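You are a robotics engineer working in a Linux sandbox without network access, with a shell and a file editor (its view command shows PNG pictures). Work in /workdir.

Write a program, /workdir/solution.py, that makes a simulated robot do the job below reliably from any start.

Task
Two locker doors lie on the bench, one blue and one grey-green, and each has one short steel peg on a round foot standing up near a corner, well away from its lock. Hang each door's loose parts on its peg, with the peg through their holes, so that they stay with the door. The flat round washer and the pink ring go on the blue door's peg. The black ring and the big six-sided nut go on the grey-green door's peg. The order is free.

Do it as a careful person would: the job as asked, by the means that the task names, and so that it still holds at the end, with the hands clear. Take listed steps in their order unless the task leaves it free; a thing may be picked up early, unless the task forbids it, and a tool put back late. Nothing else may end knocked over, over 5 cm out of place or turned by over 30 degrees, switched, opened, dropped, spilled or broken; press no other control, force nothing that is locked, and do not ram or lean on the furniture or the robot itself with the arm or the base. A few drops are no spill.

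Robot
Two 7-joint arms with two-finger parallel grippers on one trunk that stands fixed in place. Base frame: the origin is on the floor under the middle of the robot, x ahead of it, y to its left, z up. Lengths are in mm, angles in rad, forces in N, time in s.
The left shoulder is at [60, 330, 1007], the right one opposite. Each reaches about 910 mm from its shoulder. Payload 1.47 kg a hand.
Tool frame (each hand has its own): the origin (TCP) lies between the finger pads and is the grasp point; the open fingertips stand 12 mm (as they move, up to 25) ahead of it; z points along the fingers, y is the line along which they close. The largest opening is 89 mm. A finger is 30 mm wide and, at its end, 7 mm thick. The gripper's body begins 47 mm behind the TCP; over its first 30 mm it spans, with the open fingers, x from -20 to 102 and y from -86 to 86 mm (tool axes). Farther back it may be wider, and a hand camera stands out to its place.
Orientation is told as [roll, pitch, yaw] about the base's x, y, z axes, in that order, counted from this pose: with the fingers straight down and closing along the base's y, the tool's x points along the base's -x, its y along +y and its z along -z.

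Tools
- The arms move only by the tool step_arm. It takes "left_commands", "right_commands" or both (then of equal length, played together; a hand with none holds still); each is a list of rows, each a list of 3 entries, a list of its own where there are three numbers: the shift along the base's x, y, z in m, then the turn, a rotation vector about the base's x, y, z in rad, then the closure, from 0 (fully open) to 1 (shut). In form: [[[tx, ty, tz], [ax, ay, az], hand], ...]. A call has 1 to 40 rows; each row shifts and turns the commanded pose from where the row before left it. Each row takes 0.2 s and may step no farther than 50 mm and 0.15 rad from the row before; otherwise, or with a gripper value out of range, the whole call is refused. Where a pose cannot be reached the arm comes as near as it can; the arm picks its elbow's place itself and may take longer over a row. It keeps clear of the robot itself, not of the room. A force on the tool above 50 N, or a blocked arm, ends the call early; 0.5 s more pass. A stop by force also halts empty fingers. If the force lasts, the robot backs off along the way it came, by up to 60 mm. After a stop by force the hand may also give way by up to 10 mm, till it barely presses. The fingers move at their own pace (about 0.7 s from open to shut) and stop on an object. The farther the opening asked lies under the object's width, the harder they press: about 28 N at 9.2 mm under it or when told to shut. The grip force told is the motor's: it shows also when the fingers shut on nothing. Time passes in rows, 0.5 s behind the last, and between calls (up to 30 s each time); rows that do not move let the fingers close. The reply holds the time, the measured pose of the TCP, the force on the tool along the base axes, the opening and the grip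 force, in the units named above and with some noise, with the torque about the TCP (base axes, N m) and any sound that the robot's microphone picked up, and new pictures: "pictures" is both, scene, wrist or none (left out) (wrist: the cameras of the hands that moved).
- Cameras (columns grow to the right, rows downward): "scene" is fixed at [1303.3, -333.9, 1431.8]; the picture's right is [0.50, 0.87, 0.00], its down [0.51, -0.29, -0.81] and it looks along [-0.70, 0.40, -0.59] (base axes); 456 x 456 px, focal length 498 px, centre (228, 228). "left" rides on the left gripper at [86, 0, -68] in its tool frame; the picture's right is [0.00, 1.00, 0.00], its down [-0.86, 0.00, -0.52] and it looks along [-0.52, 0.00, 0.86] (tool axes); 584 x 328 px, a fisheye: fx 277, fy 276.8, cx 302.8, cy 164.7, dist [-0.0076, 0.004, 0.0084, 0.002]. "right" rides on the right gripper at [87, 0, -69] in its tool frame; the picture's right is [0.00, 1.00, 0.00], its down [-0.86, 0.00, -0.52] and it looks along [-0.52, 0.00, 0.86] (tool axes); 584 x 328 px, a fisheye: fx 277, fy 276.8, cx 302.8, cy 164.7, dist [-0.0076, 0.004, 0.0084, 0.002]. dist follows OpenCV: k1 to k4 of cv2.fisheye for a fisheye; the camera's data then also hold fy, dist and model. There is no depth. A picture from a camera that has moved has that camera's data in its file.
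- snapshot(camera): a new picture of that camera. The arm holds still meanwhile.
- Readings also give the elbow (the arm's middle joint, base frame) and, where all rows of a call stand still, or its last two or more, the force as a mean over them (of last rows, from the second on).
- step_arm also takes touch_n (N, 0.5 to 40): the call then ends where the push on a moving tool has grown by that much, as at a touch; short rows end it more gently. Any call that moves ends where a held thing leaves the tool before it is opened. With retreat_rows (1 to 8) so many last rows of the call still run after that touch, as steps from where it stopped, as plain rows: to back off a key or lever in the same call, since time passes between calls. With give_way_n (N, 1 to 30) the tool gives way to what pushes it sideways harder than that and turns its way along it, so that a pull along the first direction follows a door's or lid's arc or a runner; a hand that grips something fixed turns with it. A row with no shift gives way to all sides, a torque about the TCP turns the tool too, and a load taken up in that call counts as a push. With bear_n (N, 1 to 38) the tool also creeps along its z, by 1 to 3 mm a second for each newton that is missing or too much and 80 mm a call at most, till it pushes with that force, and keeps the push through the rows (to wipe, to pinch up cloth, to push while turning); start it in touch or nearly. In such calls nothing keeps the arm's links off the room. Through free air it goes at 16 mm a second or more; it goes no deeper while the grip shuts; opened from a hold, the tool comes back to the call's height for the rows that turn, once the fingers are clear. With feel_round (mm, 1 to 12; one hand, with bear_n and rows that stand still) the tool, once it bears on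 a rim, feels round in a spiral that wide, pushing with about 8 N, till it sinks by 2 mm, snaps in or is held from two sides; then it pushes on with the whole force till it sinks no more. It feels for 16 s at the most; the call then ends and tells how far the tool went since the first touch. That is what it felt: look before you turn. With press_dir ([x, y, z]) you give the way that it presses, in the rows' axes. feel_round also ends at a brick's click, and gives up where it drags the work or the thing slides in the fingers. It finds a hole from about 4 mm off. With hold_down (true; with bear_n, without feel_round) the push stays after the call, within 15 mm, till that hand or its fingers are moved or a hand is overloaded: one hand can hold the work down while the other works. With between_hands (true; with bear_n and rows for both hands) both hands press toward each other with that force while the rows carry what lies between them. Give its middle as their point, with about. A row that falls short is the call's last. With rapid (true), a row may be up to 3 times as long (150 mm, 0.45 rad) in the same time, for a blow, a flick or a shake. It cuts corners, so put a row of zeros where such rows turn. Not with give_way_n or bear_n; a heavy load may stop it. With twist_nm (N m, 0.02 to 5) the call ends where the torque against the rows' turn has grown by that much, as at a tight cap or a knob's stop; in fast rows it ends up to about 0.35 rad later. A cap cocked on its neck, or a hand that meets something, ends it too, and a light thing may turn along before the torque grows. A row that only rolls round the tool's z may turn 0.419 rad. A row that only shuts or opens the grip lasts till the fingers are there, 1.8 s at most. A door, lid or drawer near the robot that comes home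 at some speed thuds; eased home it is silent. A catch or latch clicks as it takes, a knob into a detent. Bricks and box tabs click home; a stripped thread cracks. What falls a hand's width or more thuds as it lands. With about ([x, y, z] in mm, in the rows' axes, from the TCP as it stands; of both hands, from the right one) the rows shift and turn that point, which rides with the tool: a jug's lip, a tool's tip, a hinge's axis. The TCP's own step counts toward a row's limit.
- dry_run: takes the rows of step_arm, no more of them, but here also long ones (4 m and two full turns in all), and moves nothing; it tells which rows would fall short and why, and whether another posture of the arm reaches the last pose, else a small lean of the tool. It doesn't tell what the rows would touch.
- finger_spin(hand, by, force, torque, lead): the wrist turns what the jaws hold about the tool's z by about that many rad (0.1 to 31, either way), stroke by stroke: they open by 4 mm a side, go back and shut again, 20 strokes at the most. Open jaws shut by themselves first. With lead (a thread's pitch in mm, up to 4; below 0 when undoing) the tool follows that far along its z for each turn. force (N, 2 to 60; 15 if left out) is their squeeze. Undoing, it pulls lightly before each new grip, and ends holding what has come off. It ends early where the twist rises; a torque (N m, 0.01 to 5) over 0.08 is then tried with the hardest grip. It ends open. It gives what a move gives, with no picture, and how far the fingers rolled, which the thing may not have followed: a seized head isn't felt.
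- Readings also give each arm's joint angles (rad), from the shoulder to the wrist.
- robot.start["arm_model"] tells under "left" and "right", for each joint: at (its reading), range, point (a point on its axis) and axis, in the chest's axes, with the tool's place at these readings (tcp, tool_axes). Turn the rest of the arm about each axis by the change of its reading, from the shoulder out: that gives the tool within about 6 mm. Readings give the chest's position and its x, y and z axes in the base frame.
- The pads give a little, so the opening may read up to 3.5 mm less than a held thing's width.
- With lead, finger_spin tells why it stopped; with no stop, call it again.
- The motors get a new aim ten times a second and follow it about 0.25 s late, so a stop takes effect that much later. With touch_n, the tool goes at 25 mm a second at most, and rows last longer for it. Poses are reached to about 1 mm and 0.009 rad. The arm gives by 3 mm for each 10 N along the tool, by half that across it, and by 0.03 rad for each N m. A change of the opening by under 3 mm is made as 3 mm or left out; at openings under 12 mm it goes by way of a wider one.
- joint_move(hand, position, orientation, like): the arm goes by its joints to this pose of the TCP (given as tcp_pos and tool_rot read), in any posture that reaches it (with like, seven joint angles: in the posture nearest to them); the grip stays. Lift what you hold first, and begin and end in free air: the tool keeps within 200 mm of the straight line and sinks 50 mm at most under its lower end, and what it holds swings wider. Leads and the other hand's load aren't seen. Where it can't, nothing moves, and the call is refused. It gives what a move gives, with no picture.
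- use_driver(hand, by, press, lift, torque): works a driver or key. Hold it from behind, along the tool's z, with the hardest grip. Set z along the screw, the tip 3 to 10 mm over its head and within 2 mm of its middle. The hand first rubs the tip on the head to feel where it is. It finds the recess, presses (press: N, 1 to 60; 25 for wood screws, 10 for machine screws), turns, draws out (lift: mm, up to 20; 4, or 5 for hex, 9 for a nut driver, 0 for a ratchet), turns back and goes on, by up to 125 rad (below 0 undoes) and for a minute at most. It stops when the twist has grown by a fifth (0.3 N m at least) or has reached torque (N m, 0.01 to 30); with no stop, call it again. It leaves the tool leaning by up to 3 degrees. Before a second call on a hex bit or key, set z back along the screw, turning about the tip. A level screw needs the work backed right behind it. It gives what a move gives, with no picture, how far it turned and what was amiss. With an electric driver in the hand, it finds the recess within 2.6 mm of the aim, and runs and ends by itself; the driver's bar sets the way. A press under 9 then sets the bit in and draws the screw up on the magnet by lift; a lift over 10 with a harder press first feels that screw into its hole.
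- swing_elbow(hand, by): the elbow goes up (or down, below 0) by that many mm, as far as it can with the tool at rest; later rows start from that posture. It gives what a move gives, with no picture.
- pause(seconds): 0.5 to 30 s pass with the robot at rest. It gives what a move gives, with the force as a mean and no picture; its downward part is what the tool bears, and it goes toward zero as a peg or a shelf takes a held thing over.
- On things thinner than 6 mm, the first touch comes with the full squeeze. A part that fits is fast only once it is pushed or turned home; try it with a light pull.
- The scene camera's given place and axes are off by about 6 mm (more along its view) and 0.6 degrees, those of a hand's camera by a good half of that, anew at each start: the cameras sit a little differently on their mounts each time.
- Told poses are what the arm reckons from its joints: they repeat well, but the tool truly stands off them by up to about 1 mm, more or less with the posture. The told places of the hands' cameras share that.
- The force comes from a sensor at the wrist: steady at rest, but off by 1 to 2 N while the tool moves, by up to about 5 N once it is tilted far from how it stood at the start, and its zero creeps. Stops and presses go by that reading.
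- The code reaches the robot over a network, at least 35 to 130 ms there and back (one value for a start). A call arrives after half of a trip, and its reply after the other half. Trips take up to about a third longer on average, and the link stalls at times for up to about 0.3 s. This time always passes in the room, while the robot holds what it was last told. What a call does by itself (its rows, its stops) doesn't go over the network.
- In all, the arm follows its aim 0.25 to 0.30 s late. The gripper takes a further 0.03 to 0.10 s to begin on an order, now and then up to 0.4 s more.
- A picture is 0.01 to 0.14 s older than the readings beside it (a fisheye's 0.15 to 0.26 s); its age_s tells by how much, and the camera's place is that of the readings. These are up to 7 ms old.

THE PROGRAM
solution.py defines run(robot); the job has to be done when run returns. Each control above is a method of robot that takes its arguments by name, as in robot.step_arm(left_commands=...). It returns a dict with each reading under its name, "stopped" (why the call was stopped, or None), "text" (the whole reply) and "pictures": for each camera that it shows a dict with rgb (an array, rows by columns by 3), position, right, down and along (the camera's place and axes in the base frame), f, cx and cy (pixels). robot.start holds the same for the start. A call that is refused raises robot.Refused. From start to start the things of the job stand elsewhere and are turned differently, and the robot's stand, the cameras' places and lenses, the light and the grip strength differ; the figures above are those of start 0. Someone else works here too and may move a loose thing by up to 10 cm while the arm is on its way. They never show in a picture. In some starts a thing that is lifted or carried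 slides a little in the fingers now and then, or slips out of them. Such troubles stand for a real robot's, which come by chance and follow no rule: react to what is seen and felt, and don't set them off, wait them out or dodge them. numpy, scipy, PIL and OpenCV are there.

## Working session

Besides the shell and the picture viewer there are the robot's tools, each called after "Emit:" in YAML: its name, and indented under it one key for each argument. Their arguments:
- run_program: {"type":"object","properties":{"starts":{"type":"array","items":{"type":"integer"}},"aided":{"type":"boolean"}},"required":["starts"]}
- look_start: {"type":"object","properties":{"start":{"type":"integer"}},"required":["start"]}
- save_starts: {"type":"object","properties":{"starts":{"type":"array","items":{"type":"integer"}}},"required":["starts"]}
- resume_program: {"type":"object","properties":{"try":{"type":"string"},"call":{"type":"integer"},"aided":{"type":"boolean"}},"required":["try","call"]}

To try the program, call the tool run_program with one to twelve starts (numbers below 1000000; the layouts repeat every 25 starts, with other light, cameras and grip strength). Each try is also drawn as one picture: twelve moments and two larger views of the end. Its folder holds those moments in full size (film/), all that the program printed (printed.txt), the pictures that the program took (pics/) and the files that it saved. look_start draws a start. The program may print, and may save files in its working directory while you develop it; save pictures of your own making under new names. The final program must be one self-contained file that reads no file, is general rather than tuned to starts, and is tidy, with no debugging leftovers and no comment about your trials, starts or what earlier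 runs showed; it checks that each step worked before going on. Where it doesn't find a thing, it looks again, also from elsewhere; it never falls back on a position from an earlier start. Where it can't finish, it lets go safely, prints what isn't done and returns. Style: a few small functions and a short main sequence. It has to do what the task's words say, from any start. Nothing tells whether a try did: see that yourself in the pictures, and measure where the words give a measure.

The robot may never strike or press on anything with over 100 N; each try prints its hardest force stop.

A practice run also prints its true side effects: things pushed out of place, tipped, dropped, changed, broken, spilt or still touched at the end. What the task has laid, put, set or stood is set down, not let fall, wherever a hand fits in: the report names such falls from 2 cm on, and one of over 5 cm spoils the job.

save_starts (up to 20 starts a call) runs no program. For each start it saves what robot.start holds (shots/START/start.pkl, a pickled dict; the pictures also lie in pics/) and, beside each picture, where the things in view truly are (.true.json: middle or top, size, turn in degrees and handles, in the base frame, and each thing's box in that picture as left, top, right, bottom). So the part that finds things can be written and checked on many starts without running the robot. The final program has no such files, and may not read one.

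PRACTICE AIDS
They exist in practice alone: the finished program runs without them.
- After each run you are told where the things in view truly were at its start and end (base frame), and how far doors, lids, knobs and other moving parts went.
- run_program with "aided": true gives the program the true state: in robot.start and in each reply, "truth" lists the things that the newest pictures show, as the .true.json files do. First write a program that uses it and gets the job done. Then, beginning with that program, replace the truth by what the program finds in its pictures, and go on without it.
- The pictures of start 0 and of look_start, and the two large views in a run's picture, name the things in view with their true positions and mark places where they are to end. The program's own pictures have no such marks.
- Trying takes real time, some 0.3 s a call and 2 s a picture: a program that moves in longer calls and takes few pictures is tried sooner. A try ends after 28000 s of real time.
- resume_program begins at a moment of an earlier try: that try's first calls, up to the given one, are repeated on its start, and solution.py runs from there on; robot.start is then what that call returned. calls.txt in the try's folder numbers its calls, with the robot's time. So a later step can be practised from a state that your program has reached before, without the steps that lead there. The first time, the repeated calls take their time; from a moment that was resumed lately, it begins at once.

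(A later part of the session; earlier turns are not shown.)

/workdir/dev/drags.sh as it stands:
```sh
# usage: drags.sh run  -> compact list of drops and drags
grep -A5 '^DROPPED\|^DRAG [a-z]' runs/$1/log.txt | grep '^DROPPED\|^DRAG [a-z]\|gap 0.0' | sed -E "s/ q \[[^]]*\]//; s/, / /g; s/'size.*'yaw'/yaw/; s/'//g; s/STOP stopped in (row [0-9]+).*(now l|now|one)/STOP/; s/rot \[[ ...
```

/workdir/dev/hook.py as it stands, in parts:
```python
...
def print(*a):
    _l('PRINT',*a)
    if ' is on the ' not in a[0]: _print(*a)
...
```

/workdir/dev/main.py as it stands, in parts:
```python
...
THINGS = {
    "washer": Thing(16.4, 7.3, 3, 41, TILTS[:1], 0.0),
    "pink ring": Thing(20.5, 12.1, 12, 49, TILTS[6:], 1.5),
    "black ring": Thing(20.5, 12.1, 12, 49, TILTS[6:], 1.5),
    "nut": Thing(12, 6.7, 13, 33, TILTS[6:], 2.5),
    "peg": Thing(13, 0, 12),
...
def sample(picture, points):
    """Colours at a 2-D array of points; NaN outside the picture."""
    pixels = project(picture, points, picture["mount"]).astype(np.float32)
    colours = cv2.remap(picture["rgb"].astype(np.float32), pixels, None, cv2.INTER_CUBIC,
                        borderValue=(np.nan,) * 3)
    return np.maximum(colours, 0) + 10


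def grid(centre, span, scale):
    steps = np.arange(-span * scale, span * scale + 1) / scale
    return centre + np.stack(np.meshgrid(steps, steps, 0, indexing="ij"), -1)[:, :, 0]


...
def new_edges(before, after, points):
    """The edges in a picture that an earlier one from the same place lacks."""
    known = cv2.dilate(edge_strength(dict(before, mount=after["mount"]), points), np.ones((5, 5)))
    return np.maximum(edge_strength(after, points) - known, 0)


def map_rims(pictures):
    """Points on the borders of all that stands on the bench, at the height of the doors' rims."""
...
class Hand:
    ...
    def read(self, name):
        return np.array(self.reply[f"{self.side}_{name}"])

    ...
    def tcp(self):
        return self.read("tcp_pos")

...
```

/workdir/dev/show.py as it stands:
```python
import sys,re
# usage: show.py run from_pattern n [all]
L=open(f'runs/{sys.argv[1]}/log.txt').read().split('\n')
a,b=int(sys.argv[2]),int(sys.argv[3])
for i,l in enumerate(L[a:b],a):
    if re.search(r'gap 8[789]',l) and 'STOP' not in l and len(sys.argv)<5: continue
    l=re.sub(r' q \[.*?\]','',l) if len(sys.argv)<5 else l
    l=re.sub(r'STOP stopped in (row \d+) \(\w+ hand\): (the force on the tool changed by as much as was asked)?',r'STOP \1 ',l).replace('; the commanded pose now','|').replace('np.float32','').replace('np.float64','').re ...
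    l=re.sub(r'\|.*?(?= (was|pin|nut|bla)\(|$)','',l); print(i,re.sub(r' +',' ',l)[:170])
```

View /workdir/start0/pics/000_scene.png

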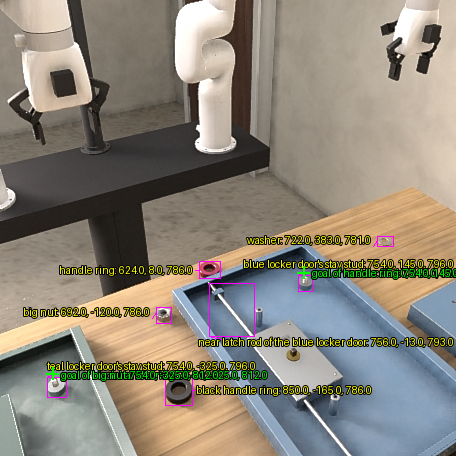

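```bash
cd /workdir; for r in 017_start25 017_start27 017_start33; do echo == $r; grep -n "^DROPPED\|^PRINT\|^PLAN_GRASP ->" runs/$r/log.txt | sed -E "s/'size.*'yaw'/yaw/; s/, / /g" | cut -c1-200 | head -40; done
```

```text
== 017_start25
119:PLAN_GRASP -> [719.97 382.51 804.36 0.08 0.0]
135:DROPPED {'name': 'washer' 'centre': [655.0 75.0 795.0] yaw: 64.0 'tilt': 61 'foot_top_z': [774.0 816.0]}
138:PRINT Setback with the washer: the washer slipped out of the fingers.
326:PRINT Setback with the washer: the washer had to be laid flat.
506:PRINT Setback with the washer: the washer had to be laid flat.
694:PRINT Setback with the washer: the washer had to be laid flat.
868:PRINT Setback with the washer: the washer had to be laid flat.
1046:PRINT Setback with the washer: the washer had to be laid flat.
1234:PRINT Setback with the washer: the washer had to be laid flat.
1421:PRINT Setback with the washer: the washer had to be laid flat.
1436:PLAN_GRASP -> [620.8 8.16 807.25 -0.42 0.3]
1452:DROPPED {'name': 'handle ring' 'centre': [697.0 85.0 789.0] yaw: -167.0 'tilt': 0 'foot_top_z': [783.0 795.0]}
1455:PRINT Setback with the pink ring: the pink ring slipped out of the fingers.
1470:PLAN_GRASP -> [693.86 84.95 811.64 0.03 0.3]
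1520:PLAN_GRASP -> [690.16 -120.63 807.74 1.48 0.3]
1531:PRINT Setback with the nut: the nut slipped out of the fingers.
1643:PRINT Setback with the nut: the nut had to be laid flat.
1755:PRINT Setback with the nut: the nut had to be laid flat.
1867:PRINT Setback with the nut: the nut had to be laid flat.
1979:PRINT Setback with the nut: the nut had to be laid flat.
2091:PRINT Setback with the nut: the nut had to be laid flat.
2203:PRINT Setback with the nut: the nut had to be laid flat.
2315:PRINT Setback with the nut: the nut had to be laid flat.
2330:PLAN_GRASP -> [846.53 -164.65 808.73 0.21 0.4]
2339:PRINT Setback with the black ring: the fingers did not get the black ring.
2369:PLAN_GRASP -> [752.34 -193.69 809.21 0.19 0.3]
2385:DROPPED {'name': 'black handle ring' 'centre': [646.0 -399.0 798.0] yaw: -55.0 'tilt': 90 'foot_top_z': [771.0 824.0]}
2388:PRINT Setback with the black ring: the black ring slipped out of the fingers.
2503:PRINT Setback with the black ring: the black ring had to be laid flat.
2618:PRINT Setback with the black ring: the black ring had to be laid flat.
2633:PLAN_GRASP -> [625.31 -400.33 808.93 -0.12 0.3]
2671:PRINT The washer is NOT seen on the blue door's peg.
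2672:PRINT The pink ring is on the blue door's peg.
2673:PRINT The nut is NOT seen on the grey-green door's peg.
2674:PRINT The black ring is on the grey-green door's peg.
== 017_start27
119:PLAN_GRASP -> [531.31 279.29 804.36 -0.11 0.0]
128:PRINT Setback with the washer: the fingers did not get the washer.
158:PLAN_GRASP -> [581.95 247.84 804.45 -0.86 0.0]
170:DROPPED {'name': 'washer' 'centre': [586.0 250.0 781.0] yaw: 48.0 'tilt': 0 'foot_top_z': [780.0 783.0]}
173:PRINT Setback with the washer: the washer slipped out of the fingers.
188:PLAN_GRASP -> [585.18 248.15 804.96 -0.95 0.0]
238:PLAN_GRASP -> [653.05 -183.3 810.0 0.24 0.3]
254:DROPPED {'name': 'handle ring' 'centre': [633.0 180.0 801.0] yaw: 8.0 'tilt': 59 'foot_top_z': [783.0 820.0]}
257:PRINT Setback with the pink ring: the pink ring slipped out of the fingers.
384:PRINT Setback with the pink ring: the pink ring had to be laid flat.
508:PRINT Setback with the pink ring: the pink ring had to be laid flat.
639:PRINT Setback with the pink ring: the pink ring had to be laid flat.
770:PRINT Setback with the pink ring: the pink ring had to be laid flat.
901:PRINT Setback with the pink ring: the pink ring had to be laid flat.
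1033:PRINT Setback with the pink ring: the pink ring had to be laid flat.
1164:PRINT Setback with the pink ring: the pink ring had to be laid flat.
1181:PLAN_GRASP -> [683.54 -130.22 808.34 -0.04 0.3]
1193:DROPPED {'name': 'big nut' 'centre': [645.0 -231.0 786.0] yaw: -1.0 'tilt': 0 'foot_top_z': [780.0 793.0]}
1196:PRINT Setback with the nut: the nut slipped out of the fingers.
1226:PLAN_GRASP -> [642.22 -231.3 809.07 0.0 0.3]
1239:PRINT Setback with the nut: there was no room for the fingers beside the nut.
1254:PLAN_GRASP -> [624.2 -212.69 809.29 -0.92 0.3]
1302:PLAN_GRASP -> [890.61 -199.91 809.65 0.16 0.65]
1318:DROPPED {'name': 'black handle ring' 'centre': [591.0 -384.0 801.0] yaw: 117.0 'tilt': 62 'foot_top_z': [775.0 828.0]}
1321:PRINT Setback with the black ring: the black ring slipped out of the fingers.
1460:PRINT Setback with the black ring: the black ring had to be laid flat.
1589:PLAN_GRASP -> [587.23 -384.48 817.78 -0.1 0.3]
1602:PRINT Setback with the black ring: there was no room for the fingers beside the black ring.
1632:PLAN_GRASP -> [588.13 -384.37 820.64 -0.6 0.3]
1638:PRINT Setback with the black ring: there was no room for the fingers beside the black ring.
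1653:PLAN_GRASP -> [588.09 -385.33 820.28 0.5 0.3]
1666:PRINT Setback with the black ring: there was no room for the fingers beside the black ring.
1696:PLAN_GRASP -> [588.57 -384.31 821.13 -1.1 0.3]
1702:PRINT Setback with the black ring: there was no room for the fingers beside the black ring.
1717:PLAN_GRASP -> [588.39 -385.63 819.72 1.0 0.3]
1730:PRINT Setback with the black ring: there was no room for the fingers beside the black ring.
1760:PLAN_GRASP -> [587.92 -385.44 819.32 1.5 0.3]
1766:PRINT Setback with the black ring: there was no room for the fingers beside the black ring.
1781:PLAN_GRASP -> [588.35 -383.64 820.23 -1.7 0.3]
1794:PRINT Setback with the black ring: there was no room for the fingers beside the black ring.
== 017_start33
119:PLAN_GRASP -> [663.45 367.71 803.81 0.06 0.0]
135:DROPPED {'name': 'washer' 'centre': [525.0 61.0 784.0] yaw: 56.0 'tilt': 0 'foot_top_z': [783.0 786.0]}
138:PRINT Setback with the washer: the washer slipped out of the fingers.
153:PLAN_GRASP -> [524.73 59.88 808.56 0.07 0.0]
166:PRINT Setback with the washer: there was no room for the fingers beside the washer.
196:PLAN_GRASP -> [524.78 60.0 808.24 -0.53 0.0]
202:PRINT Setback with the washer: there was no room for the fingers beside the washer.
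217:PLAN_GRASP -> [524.54 59.98 808.1 -1.03 0.0]
230:PRINT Setback with the washer: there was no room for the fingers beside the washer.
260:PLAN_GRASP -> [524.55 59.88 808.24 -1.53 0.0]
266:PRINT Setback with the washer: there was no room for the fingers beside the washer.
281:PLAN_GRASP -> [524.26 60.25 806.91 0.57 0.0]
294:PRINT Setback with the washer: there was no room for the fingers beside the washer.
324:PLAN_GRASP -> [524.74 60.11 807.99 1.07 0.0]
330:PRINT Setback with the washer: there was no room for the fingers beside the washer.
345:PLAN_GRASP -> [524.74 59.76 808.81 -2.13 0.0]
358:PRINT Setback with the washer: there was no room for the fingers beside the washer.
388:PLAN_GRASP -> [524.74 60.06 807.78 -0.03 0.0]
394:PRINT Setback with the washer: there was no room for the fingers beside the washer.
409:PLAN_GRASP -> [524.85 60.02 808.13 0.57 0.0]
422:PRINT Setback with the washer: there was no room for the fingers beside the washer.
452:PLAN_GRASP -> [524.62 60.01 808.46 -0.53 0.0]
458:PRINT Setback with the washer: there was no room for the fingers beside the washer.
473:PLAN_GRASP -> [524.61 60.01 808.07 -1.63 0.0]
486:PRINT Setback with the washer: there was no room for the fingers beside the washer.
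516:PLAN_GRASP -> [524.8 59.95 808.42 -0.53 0.0]
522:PRINT Setback with the washer: there was no room for the fingers beside the washer.
537:PLAN_GRASP -> [524.9 60.03 809.0 1.07 0.0]
550:PRINT Setback with the washer: there was no room for the fingers beside the washer.
567:PLAN_GRASP -> [726.72 -144.41 807.78 0.27 0.3]
583:DROPPED {'name': 'handle ring' 'centre': [629.0 173.0 801.0] yaw: -173.0 'tilt': 90 'foot_top_z': [774.0 827.0]}
586:PRINT Setback with the pink ring: the pink ring slipped out of the fingers.
703:PRINT Setback with the pink ring: the pink ring had to be laid flat.
718:PLAN_GRASP -> [639.36 150.89 810.6 0.0 0.3]
768:PLAN_GRASP -> [535.66 -161.56 807.47 0.26 0.3]
784:DROPPED {'name': 'big nut' 'centre': [571.0 -292.0 795.0] yaw: 2.0 'tilt': 90 'foot_top_z': [783.0 807.0]}
787:PRINT Setback with the nut: the nut slipped out of the fingers.
896:PRINT Setback with the nut: the nut had to be laid flat.
931:PRINT Stopping: the right hand fell short of its goal.
934:PRINT The washer is NOT seen on the blue door's peg.
```

```bash
cd /workdir; python3 dev/show.py 017_start33 138 205; grep "CALIBRATE ->" runs/017_start33/log.txt; sed -n 1,60p dev/t13.py
```

```text
138  182.7 l tcp [520.7 58.7 858.2] rot [0.0 -0.0 -3.08] gap 0.0 F [0.2 0.1 -0.5] 
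139  183.5 l tcp [520.7 58.7 858.2] rot [0.0 -0.0 -3.08] gap 0.0 F [0.0 0.0 -0.5] 
140 INSPECT washer [515.67 58.31 781.41]
145  see 31 washer 0.87 [524.67 61.56 781.41] d [9.0 3.25 0.0] ERR [-0.3 0.6 -4.6] tilt 0
146  see 32 washer 0.9 [523.17 59.81 781.41] d [7.5 1.5 0.0] ERR [-1.8 -1.2 -4.6] tilt 0
147  see 31 washer 0.87 [524.97 59.75 786.08] d [0.25 -0.25 0.0] ERR [-0.0 -1.2 0.1] tilt 0
148  see 32 washer 0.9 [524.47 60.0 786.08] d [-0.25 0.0 0.0] ERR [-0.5 -1.0 0.1] tilt 0
149 INSPECT -> [524.73 59.88 786.16]
150 PICK washer blue
151 PLAN_GRASP washer [590.83 143.95 794.95]
152 PLAN_GRASP -> [524.73 59.88 808.56 0.07 0.0]
154  192.4 l tcp [524.5 59.5 863.5] rot [0.0 0.0 -3.06] gap 41.2 F [-0.1 0.0 -0.3] 
155  197.2 l tcp [524.5 59.2 834.0] rot [0.0 0.0 -3.07] gap 41.2 F [0.2 0.2 0.0] STOP row 21 
156  198.6 l tcp [524.6 59.2 834.1] rot [0.0 0.0 -3.07] gap 41.2 F [0.1 0.1 -0.1] PIC33 
157  199.7 l tcp [525.0 59.3 855.1] rot [0.0 0.0 -3.06] gap 41.2 F [0.4 0.3 -0.6] 
158 DRAG washer [524.73 59.88 786.16]
159  201.7 l tcp [522.8 60.7 867.7] rot [-0.0 0.6 2.61] gap 41.2 F [-0.2 0.1 -0.5] 
160  202.9 l tcp [522.8 60.8 867.5] rot [-0.0 0.6 2.61] gap 0.0 F [-0.1 0.3 -0.5] 
161  209.8 l tcp [523.3 60.5 824.0] rot [-0.0 0.6 2.61] gap 0.0 F [0.3 0.0 -0.6] STOP row 31 was(525,61,783 y56 t0)
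162  212.2 l tcp [547.6 60.5 822.8] rot [-0.0 0.6 2.61] gap 0.0 F [-0.1 0.2 -0.5] was(525,61,783 y56 t0)
163 DRAG -> None
164 PICK SETBACK there was no room for the fingers beside the washer
165 PRINT Setback with the washer: there was no room for the fingers beside the washer.
166  213.5 l tcp [547.4 60.5 822.8] rot [-0.0 0.6 2.61] gap 0.0 F [-0.1 0.2 -0.3] was(525,61,783 y56 t0)
167  214.7 l tcp [546.9 60.4 859.3] rot [-0.0 0.6 2.61] gap 0.0 F [0.1 0.0 -0.6] 
168 INSPECT washer [553.06 56.86 786.16]
173  see 34 washer FAILED around [553.06 56.86 786.16] [525.0 61.0 784.0]
174 INSPECT SETBACK the washer is not where it was expected
181 LIKELY_PLACES washer [783.0 803.0 823.0]
182 LIKELY_PLACES -> [[525.0 61.0 783.0] [636.0 13.0 803.0] [593.0 152.0 783.0] [539.0 -132.0 823.0]]
183 INSPECT washer [525.14 60.62 783.0]
188  see 39 washer 0.88 [524.39 60.87 783.0] d [-0.75 0.25 0.0] ERR [-0.6 -0.1 -3.0] tilt 0
189  see 40 washer 0.88 [523.64 59.87 783.0] d [-1.5 -0.75 0.0] ERR [-1.4 -1.1 -3.0] tilt 0
190  see 39 washer 0.87 [524.84 60.03 785.58] d [0.25 0.0 0.0] ERR [-0.2 -1.0 -0.4] tilt 0
191  see 40 washer 0.89 [524.59 60.03 785.58] d [0.0 0.0 0.0] ERR [-0.4 -1.0 -0.4] tilt 0
192 INSPECT -> [524.78 60.0 785.84]
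193 PICK washer blue
194 PLAN_GRASP washer [590.83 143.95 794.95]
195 PLAN_GRASP -> [524.78 60.0 808.24 -0.53 0.0]
197  238.8 l tcp [525.1 59.2 862.8] rot [-0.0 0.0 2.61] gap 41.5 F [0.3 0.0 -0.2] 
198  243.5 l tcp [524.2 59.3 833.7] rot [0.0 0.0 2.61] gap 41.2 F [0.4 0.3 0.5] STOP row 20 was(525,61,783 y56 t0)
199  244.9 l tcp [524.2 59.2 833.7] rot [-0.0 0.0 2.61] gap 41.2 F [0.3 0.1 0.0] PIC41 was(525,61,783 y56 t0)
200 PICK SETBACK there was no room for the fingers beside the washer
201 PRINT Setback with the washer: there was no room for the fingers beside the washer.
202  246.2 l tcp [524.2 59.2 833.7] rot [-0.0 0.0 2.61] gap 41.5 F [0.4 0.0 0.0] was(525,61,783 y56 t0)
203  247.2 l tcp [524.9 59.7 855.5] rot [-0.0 0.0 2.62] gap 41.5 F [0.4 0.0 -0.7] 
204 INSPECT washer [520.68 62.2 785.84]
CALIBRATE -> [590.83, 143.95, 794.95]
CALIBRATE -> [590.26, -326.2, 795.43]
import sys,pickle,glob; sys.path.insert(0,'dev')
import main as M, numpy as np
R=[]
for f in sorted(glob.glob('runs/01[0-9]*/log.pkl')):
    P=pickle.load(open(f,'rb')); pegs={}
    for p in P:
        for n,t in p.get('truth',{}).items():
            if n.endswith('peg'): pegs[n]=np.array(t['centre'][:2])
        if 'gap' not in p or not 31<p['gap']<50 or not p.get('fits') or len(pegs)<2: continue
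        name=p['fits'][0][0]
        if name=='peg' or abs(p['gap']-M.THINGS[name].opening)>1.2 or p['tcp'][2]>845: continue
        A=p['axes']; tip=p['tcp']+A@[0,0,25.4-.0027*(p['gap']-19)**2]; low=tip[2]-15*abs(A[2,0])
        pts=[]
        for g in pegs.values():
            xs=np.arange(-90,371.); ys=np.arange(-235,66.)
            pts+=[np.c_[xs,xs*0-235]+g,np.c_[xs,xs*0+65]+g,np.c_[ys*0-90,ys]+g,np.c_[ys*0+370,ys]+g]
        pts=np.vstack(pts); L=(np.c_[pts,np.full(len(pts),810)]-tip)@A
        m=(np.abs(L[:,0])<15)&(L[:,2]<0)
        if not m.any(): continue
        L=L[m]; th=np.abs(L[:,1])-p['gap']/2; i=th.argmin()
        if th[i]<30: R.append((th[i],f[5:-8],p['n'],name,round(low-780,1),np.round(L[i]).tolist(),round(np.arccos(-A[2,2]),2)))
for r in sorted(R): print(round(r[0],1),*r[1:])
```

```bash
cd /workdir; cat > dev/t20.py <<'E'
import sys,pickle,glob; sys.path.insert(0,'dev')
import main as M, numpy as np, cv2
from PIL import Image
def load(r):
    P=pickle.load(open(f'runs/{r}/log.pkl','rb')); pegs={}
    for p in P:
        for n,t in p.get('truth',{}).items():
            if n.endswith('peg'): pegs.setdefault(n,np.array(t['centre'][:2]))
    mounts={}
    for p in P[27:]:
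        mounts[p['tcp'][1]>-90 if False else tuple(np.round([p['f'],p['cx']],2))]=p['mount']
    S=[dict(p,mount=mounts.get(tuple(np.round([p['f'],p['cx']],2)),p['mount'])) for p in P[:15]]
    return P,S,pegs,mounts
if __name__=='__main__':
  T=[]
  for r in sys.argv[1:]:
    P,S,pegs,mounts=load(r)
    for lab,pics in (('raw',P[:15]),('cal',S)):
        R=M.map_rims(pics); out=[]
        for g in pegs.values():
            d=R[:,:2]-g
            m=(np.abs(d[:,1]+85)<100)&(np.abs(d[:,0]+82)<25); out+= [np.percentile(d[m,0],[3,97])-[-90,-75]] if m.any() else []
            for y0 in (57.5,-227.5):
                m=(np.abs(d[:,0]-20)<60)&(np.abs(d[:,1]-y0)<25); out+=[np.percentile(d[m,1],[3,97])-[y0-7.5,y0+7.5]] if m.any() else []
        print(r,lab,len(mounts),' '.join(str(np.round(o).astype(int).tolist()) for o in out))
    im=np.full((700,1400,3),255,np.uint8)
    for x,y,_ in R: cv2.circle(im,(int(700-y),int(1100-x)),1,(0,0,0),-1)
    for g in pegs.values(): cv2.rectangle(im,(int(700-g[1]-65),int(1100-g[0]+90)),(int(700-g[1]+235),int(1100-g[0]-370)),(255,0,0),1)
    T.append(cv2.resize(im,None,fx=.5,fy=.5,interpolation=cv2.INTER_AREA))
  Image.fromarray(np.vstack([np.hstack(T[i:i+2]) for i in range(0,len(T)-1,2)])).save('/tmp/a.png')
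E
python3 dev/t20.py 017_start25 017_start27 017_start33 016_start36 016_start42 016_start43; for r in 016_start36 017_start27; do grep -E "tcp \[4(49|50)\.[0-9], -?5(19|20)\.[0-9], 10(19|20)" runs/$r/log.txt | sed -E 's/.* ([lr]) tcp.* q (\[[^]]*\]).*/\1 \2/' | sort | uniq -c | head -24; done
```

```text
017_start25 raw 1 [-3, -6] [4, 1] [1, 0] [1, -2] [2, -1] [-1, -4]
017_start25 cal 1 [-3, -4] [2, -1] [9, 6] [-1, -4] [2, -1] [3, 0]
017_start27 raw 1 [-4, -5] [-6, 3] [-1, -4] [-6, -3] [-2, -5] [5, 6]
017_start27 cal 1 [-4, -5] [2, 3] [-1, -4] [-2, -5] [-4, -1] [1, 0]
017_start33 raw 1 [0, 1] [2, -1] [3, 0] [2, 1] [-2, -5] [7, 6]
017_start33 cal 1 [0, -3] [0, -3] [-1, -4] [0, -3] [-2, -3] [-1, -2]
016_start36 raw 1 [1, 0] [-11, -2] [4, 1] [-3, -4] [-9, -8] [4, 1]
016_start36 cal 1 [3, 0] [-3, 0] [0, -3] [-1, -2] [-3, -4] [0, -3]
016_start42 raw 1 [3, 0] [3, 0] [2, -1] [3, 2] [1, -2] [0, -1]
016_start42 cal 1 [-1, -2] [1, 0] [0, -3] [1, 0] [-1, -2] [0, -3]
016_start43 raw 1 [3, 0] [0, -1] [-5, -6] [3, 0] [-2, -3] [-5, -8]
016_start43 cal 1 [1, -2] [2, -1] [-1, -4] [-1, -2] [0, -1] [-1, -2]
      1 l [0.6, -0.3, -1.0, 2.0, -0.2, 1.3, -0.3]
      1 l [0.9, -0.5, -1.2, 2.0, -0.5, 1.4, -1.6]
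      1 l [1.1, -0.7, -1.2, 2.0, -0.7, 1.5, 0.1]
      1 l [1.2, -0.8, -1.2, 2.0, -0.8, 1.6, -3.0]
      1 r [-0.2, -0.2, -0.3, 2.1, -0.0, 1.2, -0.4]
      2 r [0.6, -0.3, -1.0, 2.0, -0.2, 1.3, -0.3]
      1 r [1.2, -0.9, -1.2, 2.0, -0.8, 1.6, -3.0]
      1 l [0.6, -0.3, -1.0, 2.0, -0.2, 1.3, -0.2]
      1 l [0.7, -0.3, -1.0, 2.0, -0.3, 1.3, -0.2]
      1 l [0.9, -0.5, -1.1, 2.0, -0.4, 1.3, -0.1]
      1 l [0.9, 1.0, -2.0, 2.0, 0.9, 1.7, -1.2]
      1 l [0.9, 1.1, -2.0, 2.0, 0.9, 1.7, -1.2]
      1 l [0.9, 1.1, -2.0, 2.0, 0.9, 1.8, -1.2]
      1 l [1.0, 0.9, -2.0, 2.0, 0.8, 1.6, -1.1]
      1 l [1.1, -0.7, -1.2, 2.0, -0.6, 1.5, 0.1]
      1 l [1.1, -0.8, -1.2, 2.0, -0.7, 1.5, 0.1]
      1 l [1.1, 0.7, -1.9, 2.0, 0.6, 1.5, -1.0]
      1 l [1.2, -0.9, -1.2, 2.0, -0.8, 1.6, -3.0]
      2 l [1.2, 0.6, -1.9, 2.0, 0.6, 1.4, -0.9]
      1 l [1.5, 0.3, -2.1, 2.0, 0.3, 1.3, -0.7]
      1 l [1.5, 0.4, -2.1, 2.0, 0.3, 1.3, -0.7]
      1 l [1.6, 0.3, -2.1, 2.0, 0.3, 1.3, -0.7]
      1 l [1.6, 0.3, -2.2, 2.0, 0.3, 1.3, -0.7]
      1 l [1.8, 0.2, -2.3, 2.0, 0.2, 1.3, -0.6]
      1 l [1.8, 0.2, -2.3, 2.1, 0.2, 1.2, -0.6]
      1 r [-0.1, -0.2, -0.3, 2.1, -0.1, 1.2, -0.4]
      1 r [-0.2, -0.1, -0.2, 2.0, -0.0, 1.2, -0.4]
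      1 r [-0.4, -0.1, -0.1, 2.0, -0.0, 1.2, -0.4]
      1 r [-0.4, -0.2, -0.1, 2.1, -0.0, 1.2, -0.4]
      1 r [-0.5, -0.1, 0.1, 2.0, 0.0, 1.2, -0.5]
      1 r [-0.5, -0.2, 0.1, 2.1, 0.0, 1.2, -0.5]
```

View /tmp/a.png

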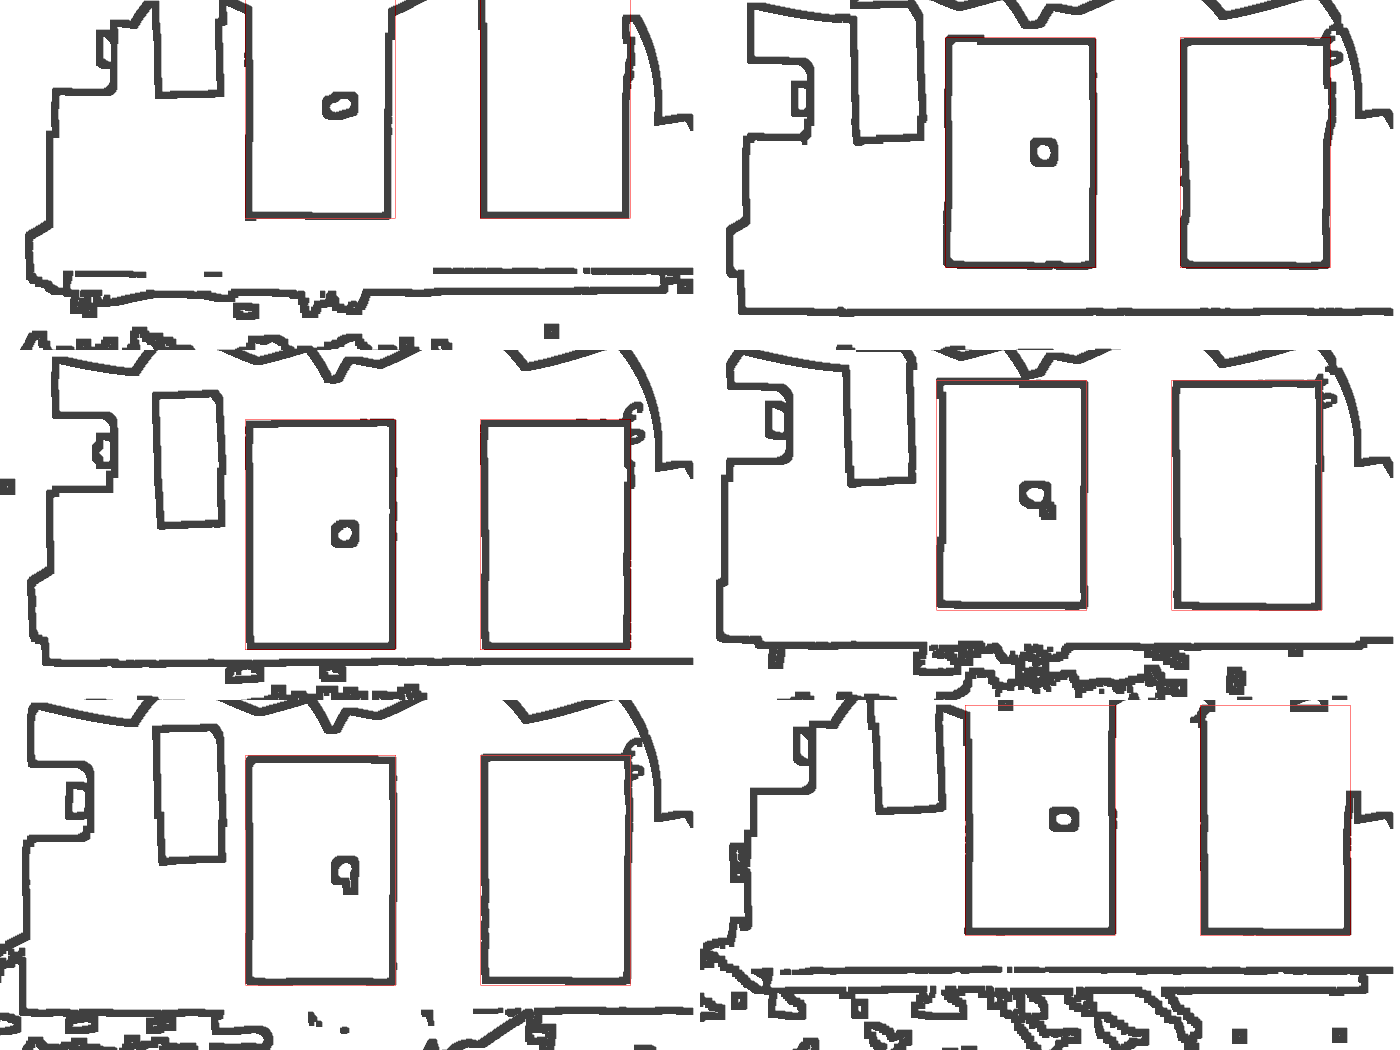

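```bash
cd /workdir; cat > dev/t21.py <<'E'
import sys,pickle,re; sys.path.insert(0,'dev')
import main as M, numpy as np, cv2
from PIL import Image
def cases():
    out=[]
    for r in ('017_start25','017_start27','017_start33'):
        P=pickle.load(open(f'runs/{r}/log.pkl','rb')); L=open(f'runs/{r}/log.txt').read().split('\n'); last={}
        # mounts per hand
        side={}
        for l in L:
            m=re.match(r'\s*[\d.]+ ([lr]) tcp.*PIC(\d+)',l)
            if m: side[int(m[2])]=m[1]
        mount={side[p['n']]:p['mount'] for p in P[27:]}
        first=[dict(p,mount=mount[side[p['n']]]) for p in P[:15]]
        for i,l in enumerate(L):
            m=re.match(r'LAY_FLAT (washer|nut|pink ring|black ring)$',l)
            if not m: continue
            ns=[int(x) for x in re.findall(r'PIC(\d+)','\n'.join(L[i:i+30]))][:3]
            ts=[P[n]['truth'].get(m[1]) for n in ns]; t=next((t for t in ts if t),None)
            if not t or last.get(m[1])==t['centre']: continue
            last[m[1]]=t['centre']
            pairs=[(min(first,key=lambda f:np.linalg.norm(f['position']-P[n]['position'])),P[n]) for n in ns]
            out.append((r,m[1],t,pairs))
    return out
if __name__=='__main__':
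    C=cases(); pickle.dump(C,open('/tmp/cases.pkl','wb')); T=[]
    for r,name,t,pairs in C:
        c=np.array(t['centre']); row=[]; res=[]
        for z in (790,795,800,805):
            pts=M.grid(np.r_[c[:2],z],60,1)
            ch=[M.new_edges(a,b,pts) for a,b in pairs]
            for k,s in enumerate((M.THINGS[name].radius,)):
                g=cv2.GaussianBlur(sum(ch),(0,0),s,borderType=cv2.BORDER_CONSTANT); res.append((pts.reshape(-1,3)[g.argmax()]-c)[:2].astype(int).tolist())
            if z==800:
                row=[np.nan_to_num(M.sample(b,pts)).clip(0,255).astype(np.uint8) for a,b in pairs]+[np.dstack([np.uint8(255*x.clip(0,1)) for x in ch])]
        print(r,name,c,t['tilt'],res,[np.round(b['position']-c).astype(int).tolist() for a,b in pairs])
        T.append(np.hstack(row))
    T+=[T[0]*0]*(-len(T)%2)
    im=np.vstack([np.hstack(T[i:i+2]) for i in range(0,len(T),2)])
    Image.fromarray(cv2.resize(im,None,fx=1.4,fy=1.4)).save('/tmp/a.png')
E
python3 dev/t21.py
```

```text
017_start25 washer [655.  75. 795.] 61 [[-5, 7], [-5, 9], [-5, 10], [-5, 12]] [[35, -46, 275], [36, 169, 276], [-164, 60, 274]]
017_start25 washer [654.  75. 795.] 59 [[-5, 6], [-5, 8], [-5, 9], [-4, 11]] [[36, -46, 275], [-163, 60, 275], [38, 168, 275]]
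017_start25 nut [ 683. -137.  792.] 90 [[-4, -4], [-4, -3], [-4, -1], [-4, 1]] [[9, -34, 279], [8, 166, 279], [181, 64, 280]]
017_start25 nut [ 684. -136.  792.] 90 [[-4, -5], [-5, -3], [-5, -2], [-5, 0]] [[8, -34, 279], [6, 165, 278], [-194, 74, 280]]
017_start25 nut [ 684. -137.  792.] 90 [[-5, -4], [-6, -2], [-6, -1], [-6, 1]] [[8, -35, 280], [6, 167, 278], [-195, 74, 279]]
017_start25 nut [ 686. -136.  792.] 90 [[-6, -5], [-6, -4], [-6, -2], [-6, 0]] [[7, -35, 280], [5, 167, 278], [-195, 75, 280]]
017_start25 nut [ 685. -137.  792.] 90 [[-5, -4], [-5, -3], [-5, -1], [-5, 0]] [[7, -35, 280], [5, 168, 278], [-194, 74, 280]]
017_start25 black ring [ 646. -399.  798.] 90 [[-5, 0], [-4, 2], [-4, 4], [-4, 6]] [[47, 14, 274], [-154, 120, 274], [45, 228, 274]]
017_start25 black ring [ 637. -381.  798.] 90 [[-2, -3], [-3, -1], [-3, 1], [-3, 3]] [[55, -5, 274], [-146, 103, 274], [55, 209, 274]]
017_start27 pink ring [633. 180. 801.] 59 [[1, -12], [1, -13], [1, -13], [0, -14]] [[60, 63, 270], [-142, -47, 269], [57, -152, 269]]
017_start27 pink ring [632. 180. 801.] 56 [[2, -11], [1, -12], [1, -12], [1, -13]] [[-141, -46, 269], [59, 62, 269], [58, -153, 269]]
017_start27 pink ring [631. 180. 801.] 56 [[1, -11], [1, -12], [1, -13], [0, -13]] [[-140, -46, 270], [61, 60, 268], [60, -152, 269]]
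017_start27 pink ring [630. 180. 801.] 56 [[2, -11], [2, -12], [2, -12], [2, -13]] [[60, -152, 269], [62, 62, 268], [-139, -47, 269]]
017_start27 pink ring [629. 180. 801.] 56 [[2, -11], [2, -12], [2, -13], [2, -13]] [[62, -152, 269], [62, 62, 269], [-137, -46, 269]]
017_start27 black ring [ 591. -384.  801.] 62 [[6, 0], [5, 0], [4, 0], [3, 0]] [[102, -2, 272], [-99, 104, 272], [-99, -111, 271]]
017_start33 pink ring [629. 173. 801.] 90 [[-2, -3], [-2, -3], [-2, -3], [-2, -3]] [[64, 68, 269], [-137, -40, 269], [63, -146, 269]]
017_start33 nut [ 571. -292.  795.] 90 [[3, -5], [3, -5], [4, -5], [5, -5]] [[-78, 11, 278], [122, -95, 277], [121, 120, 277]]
```

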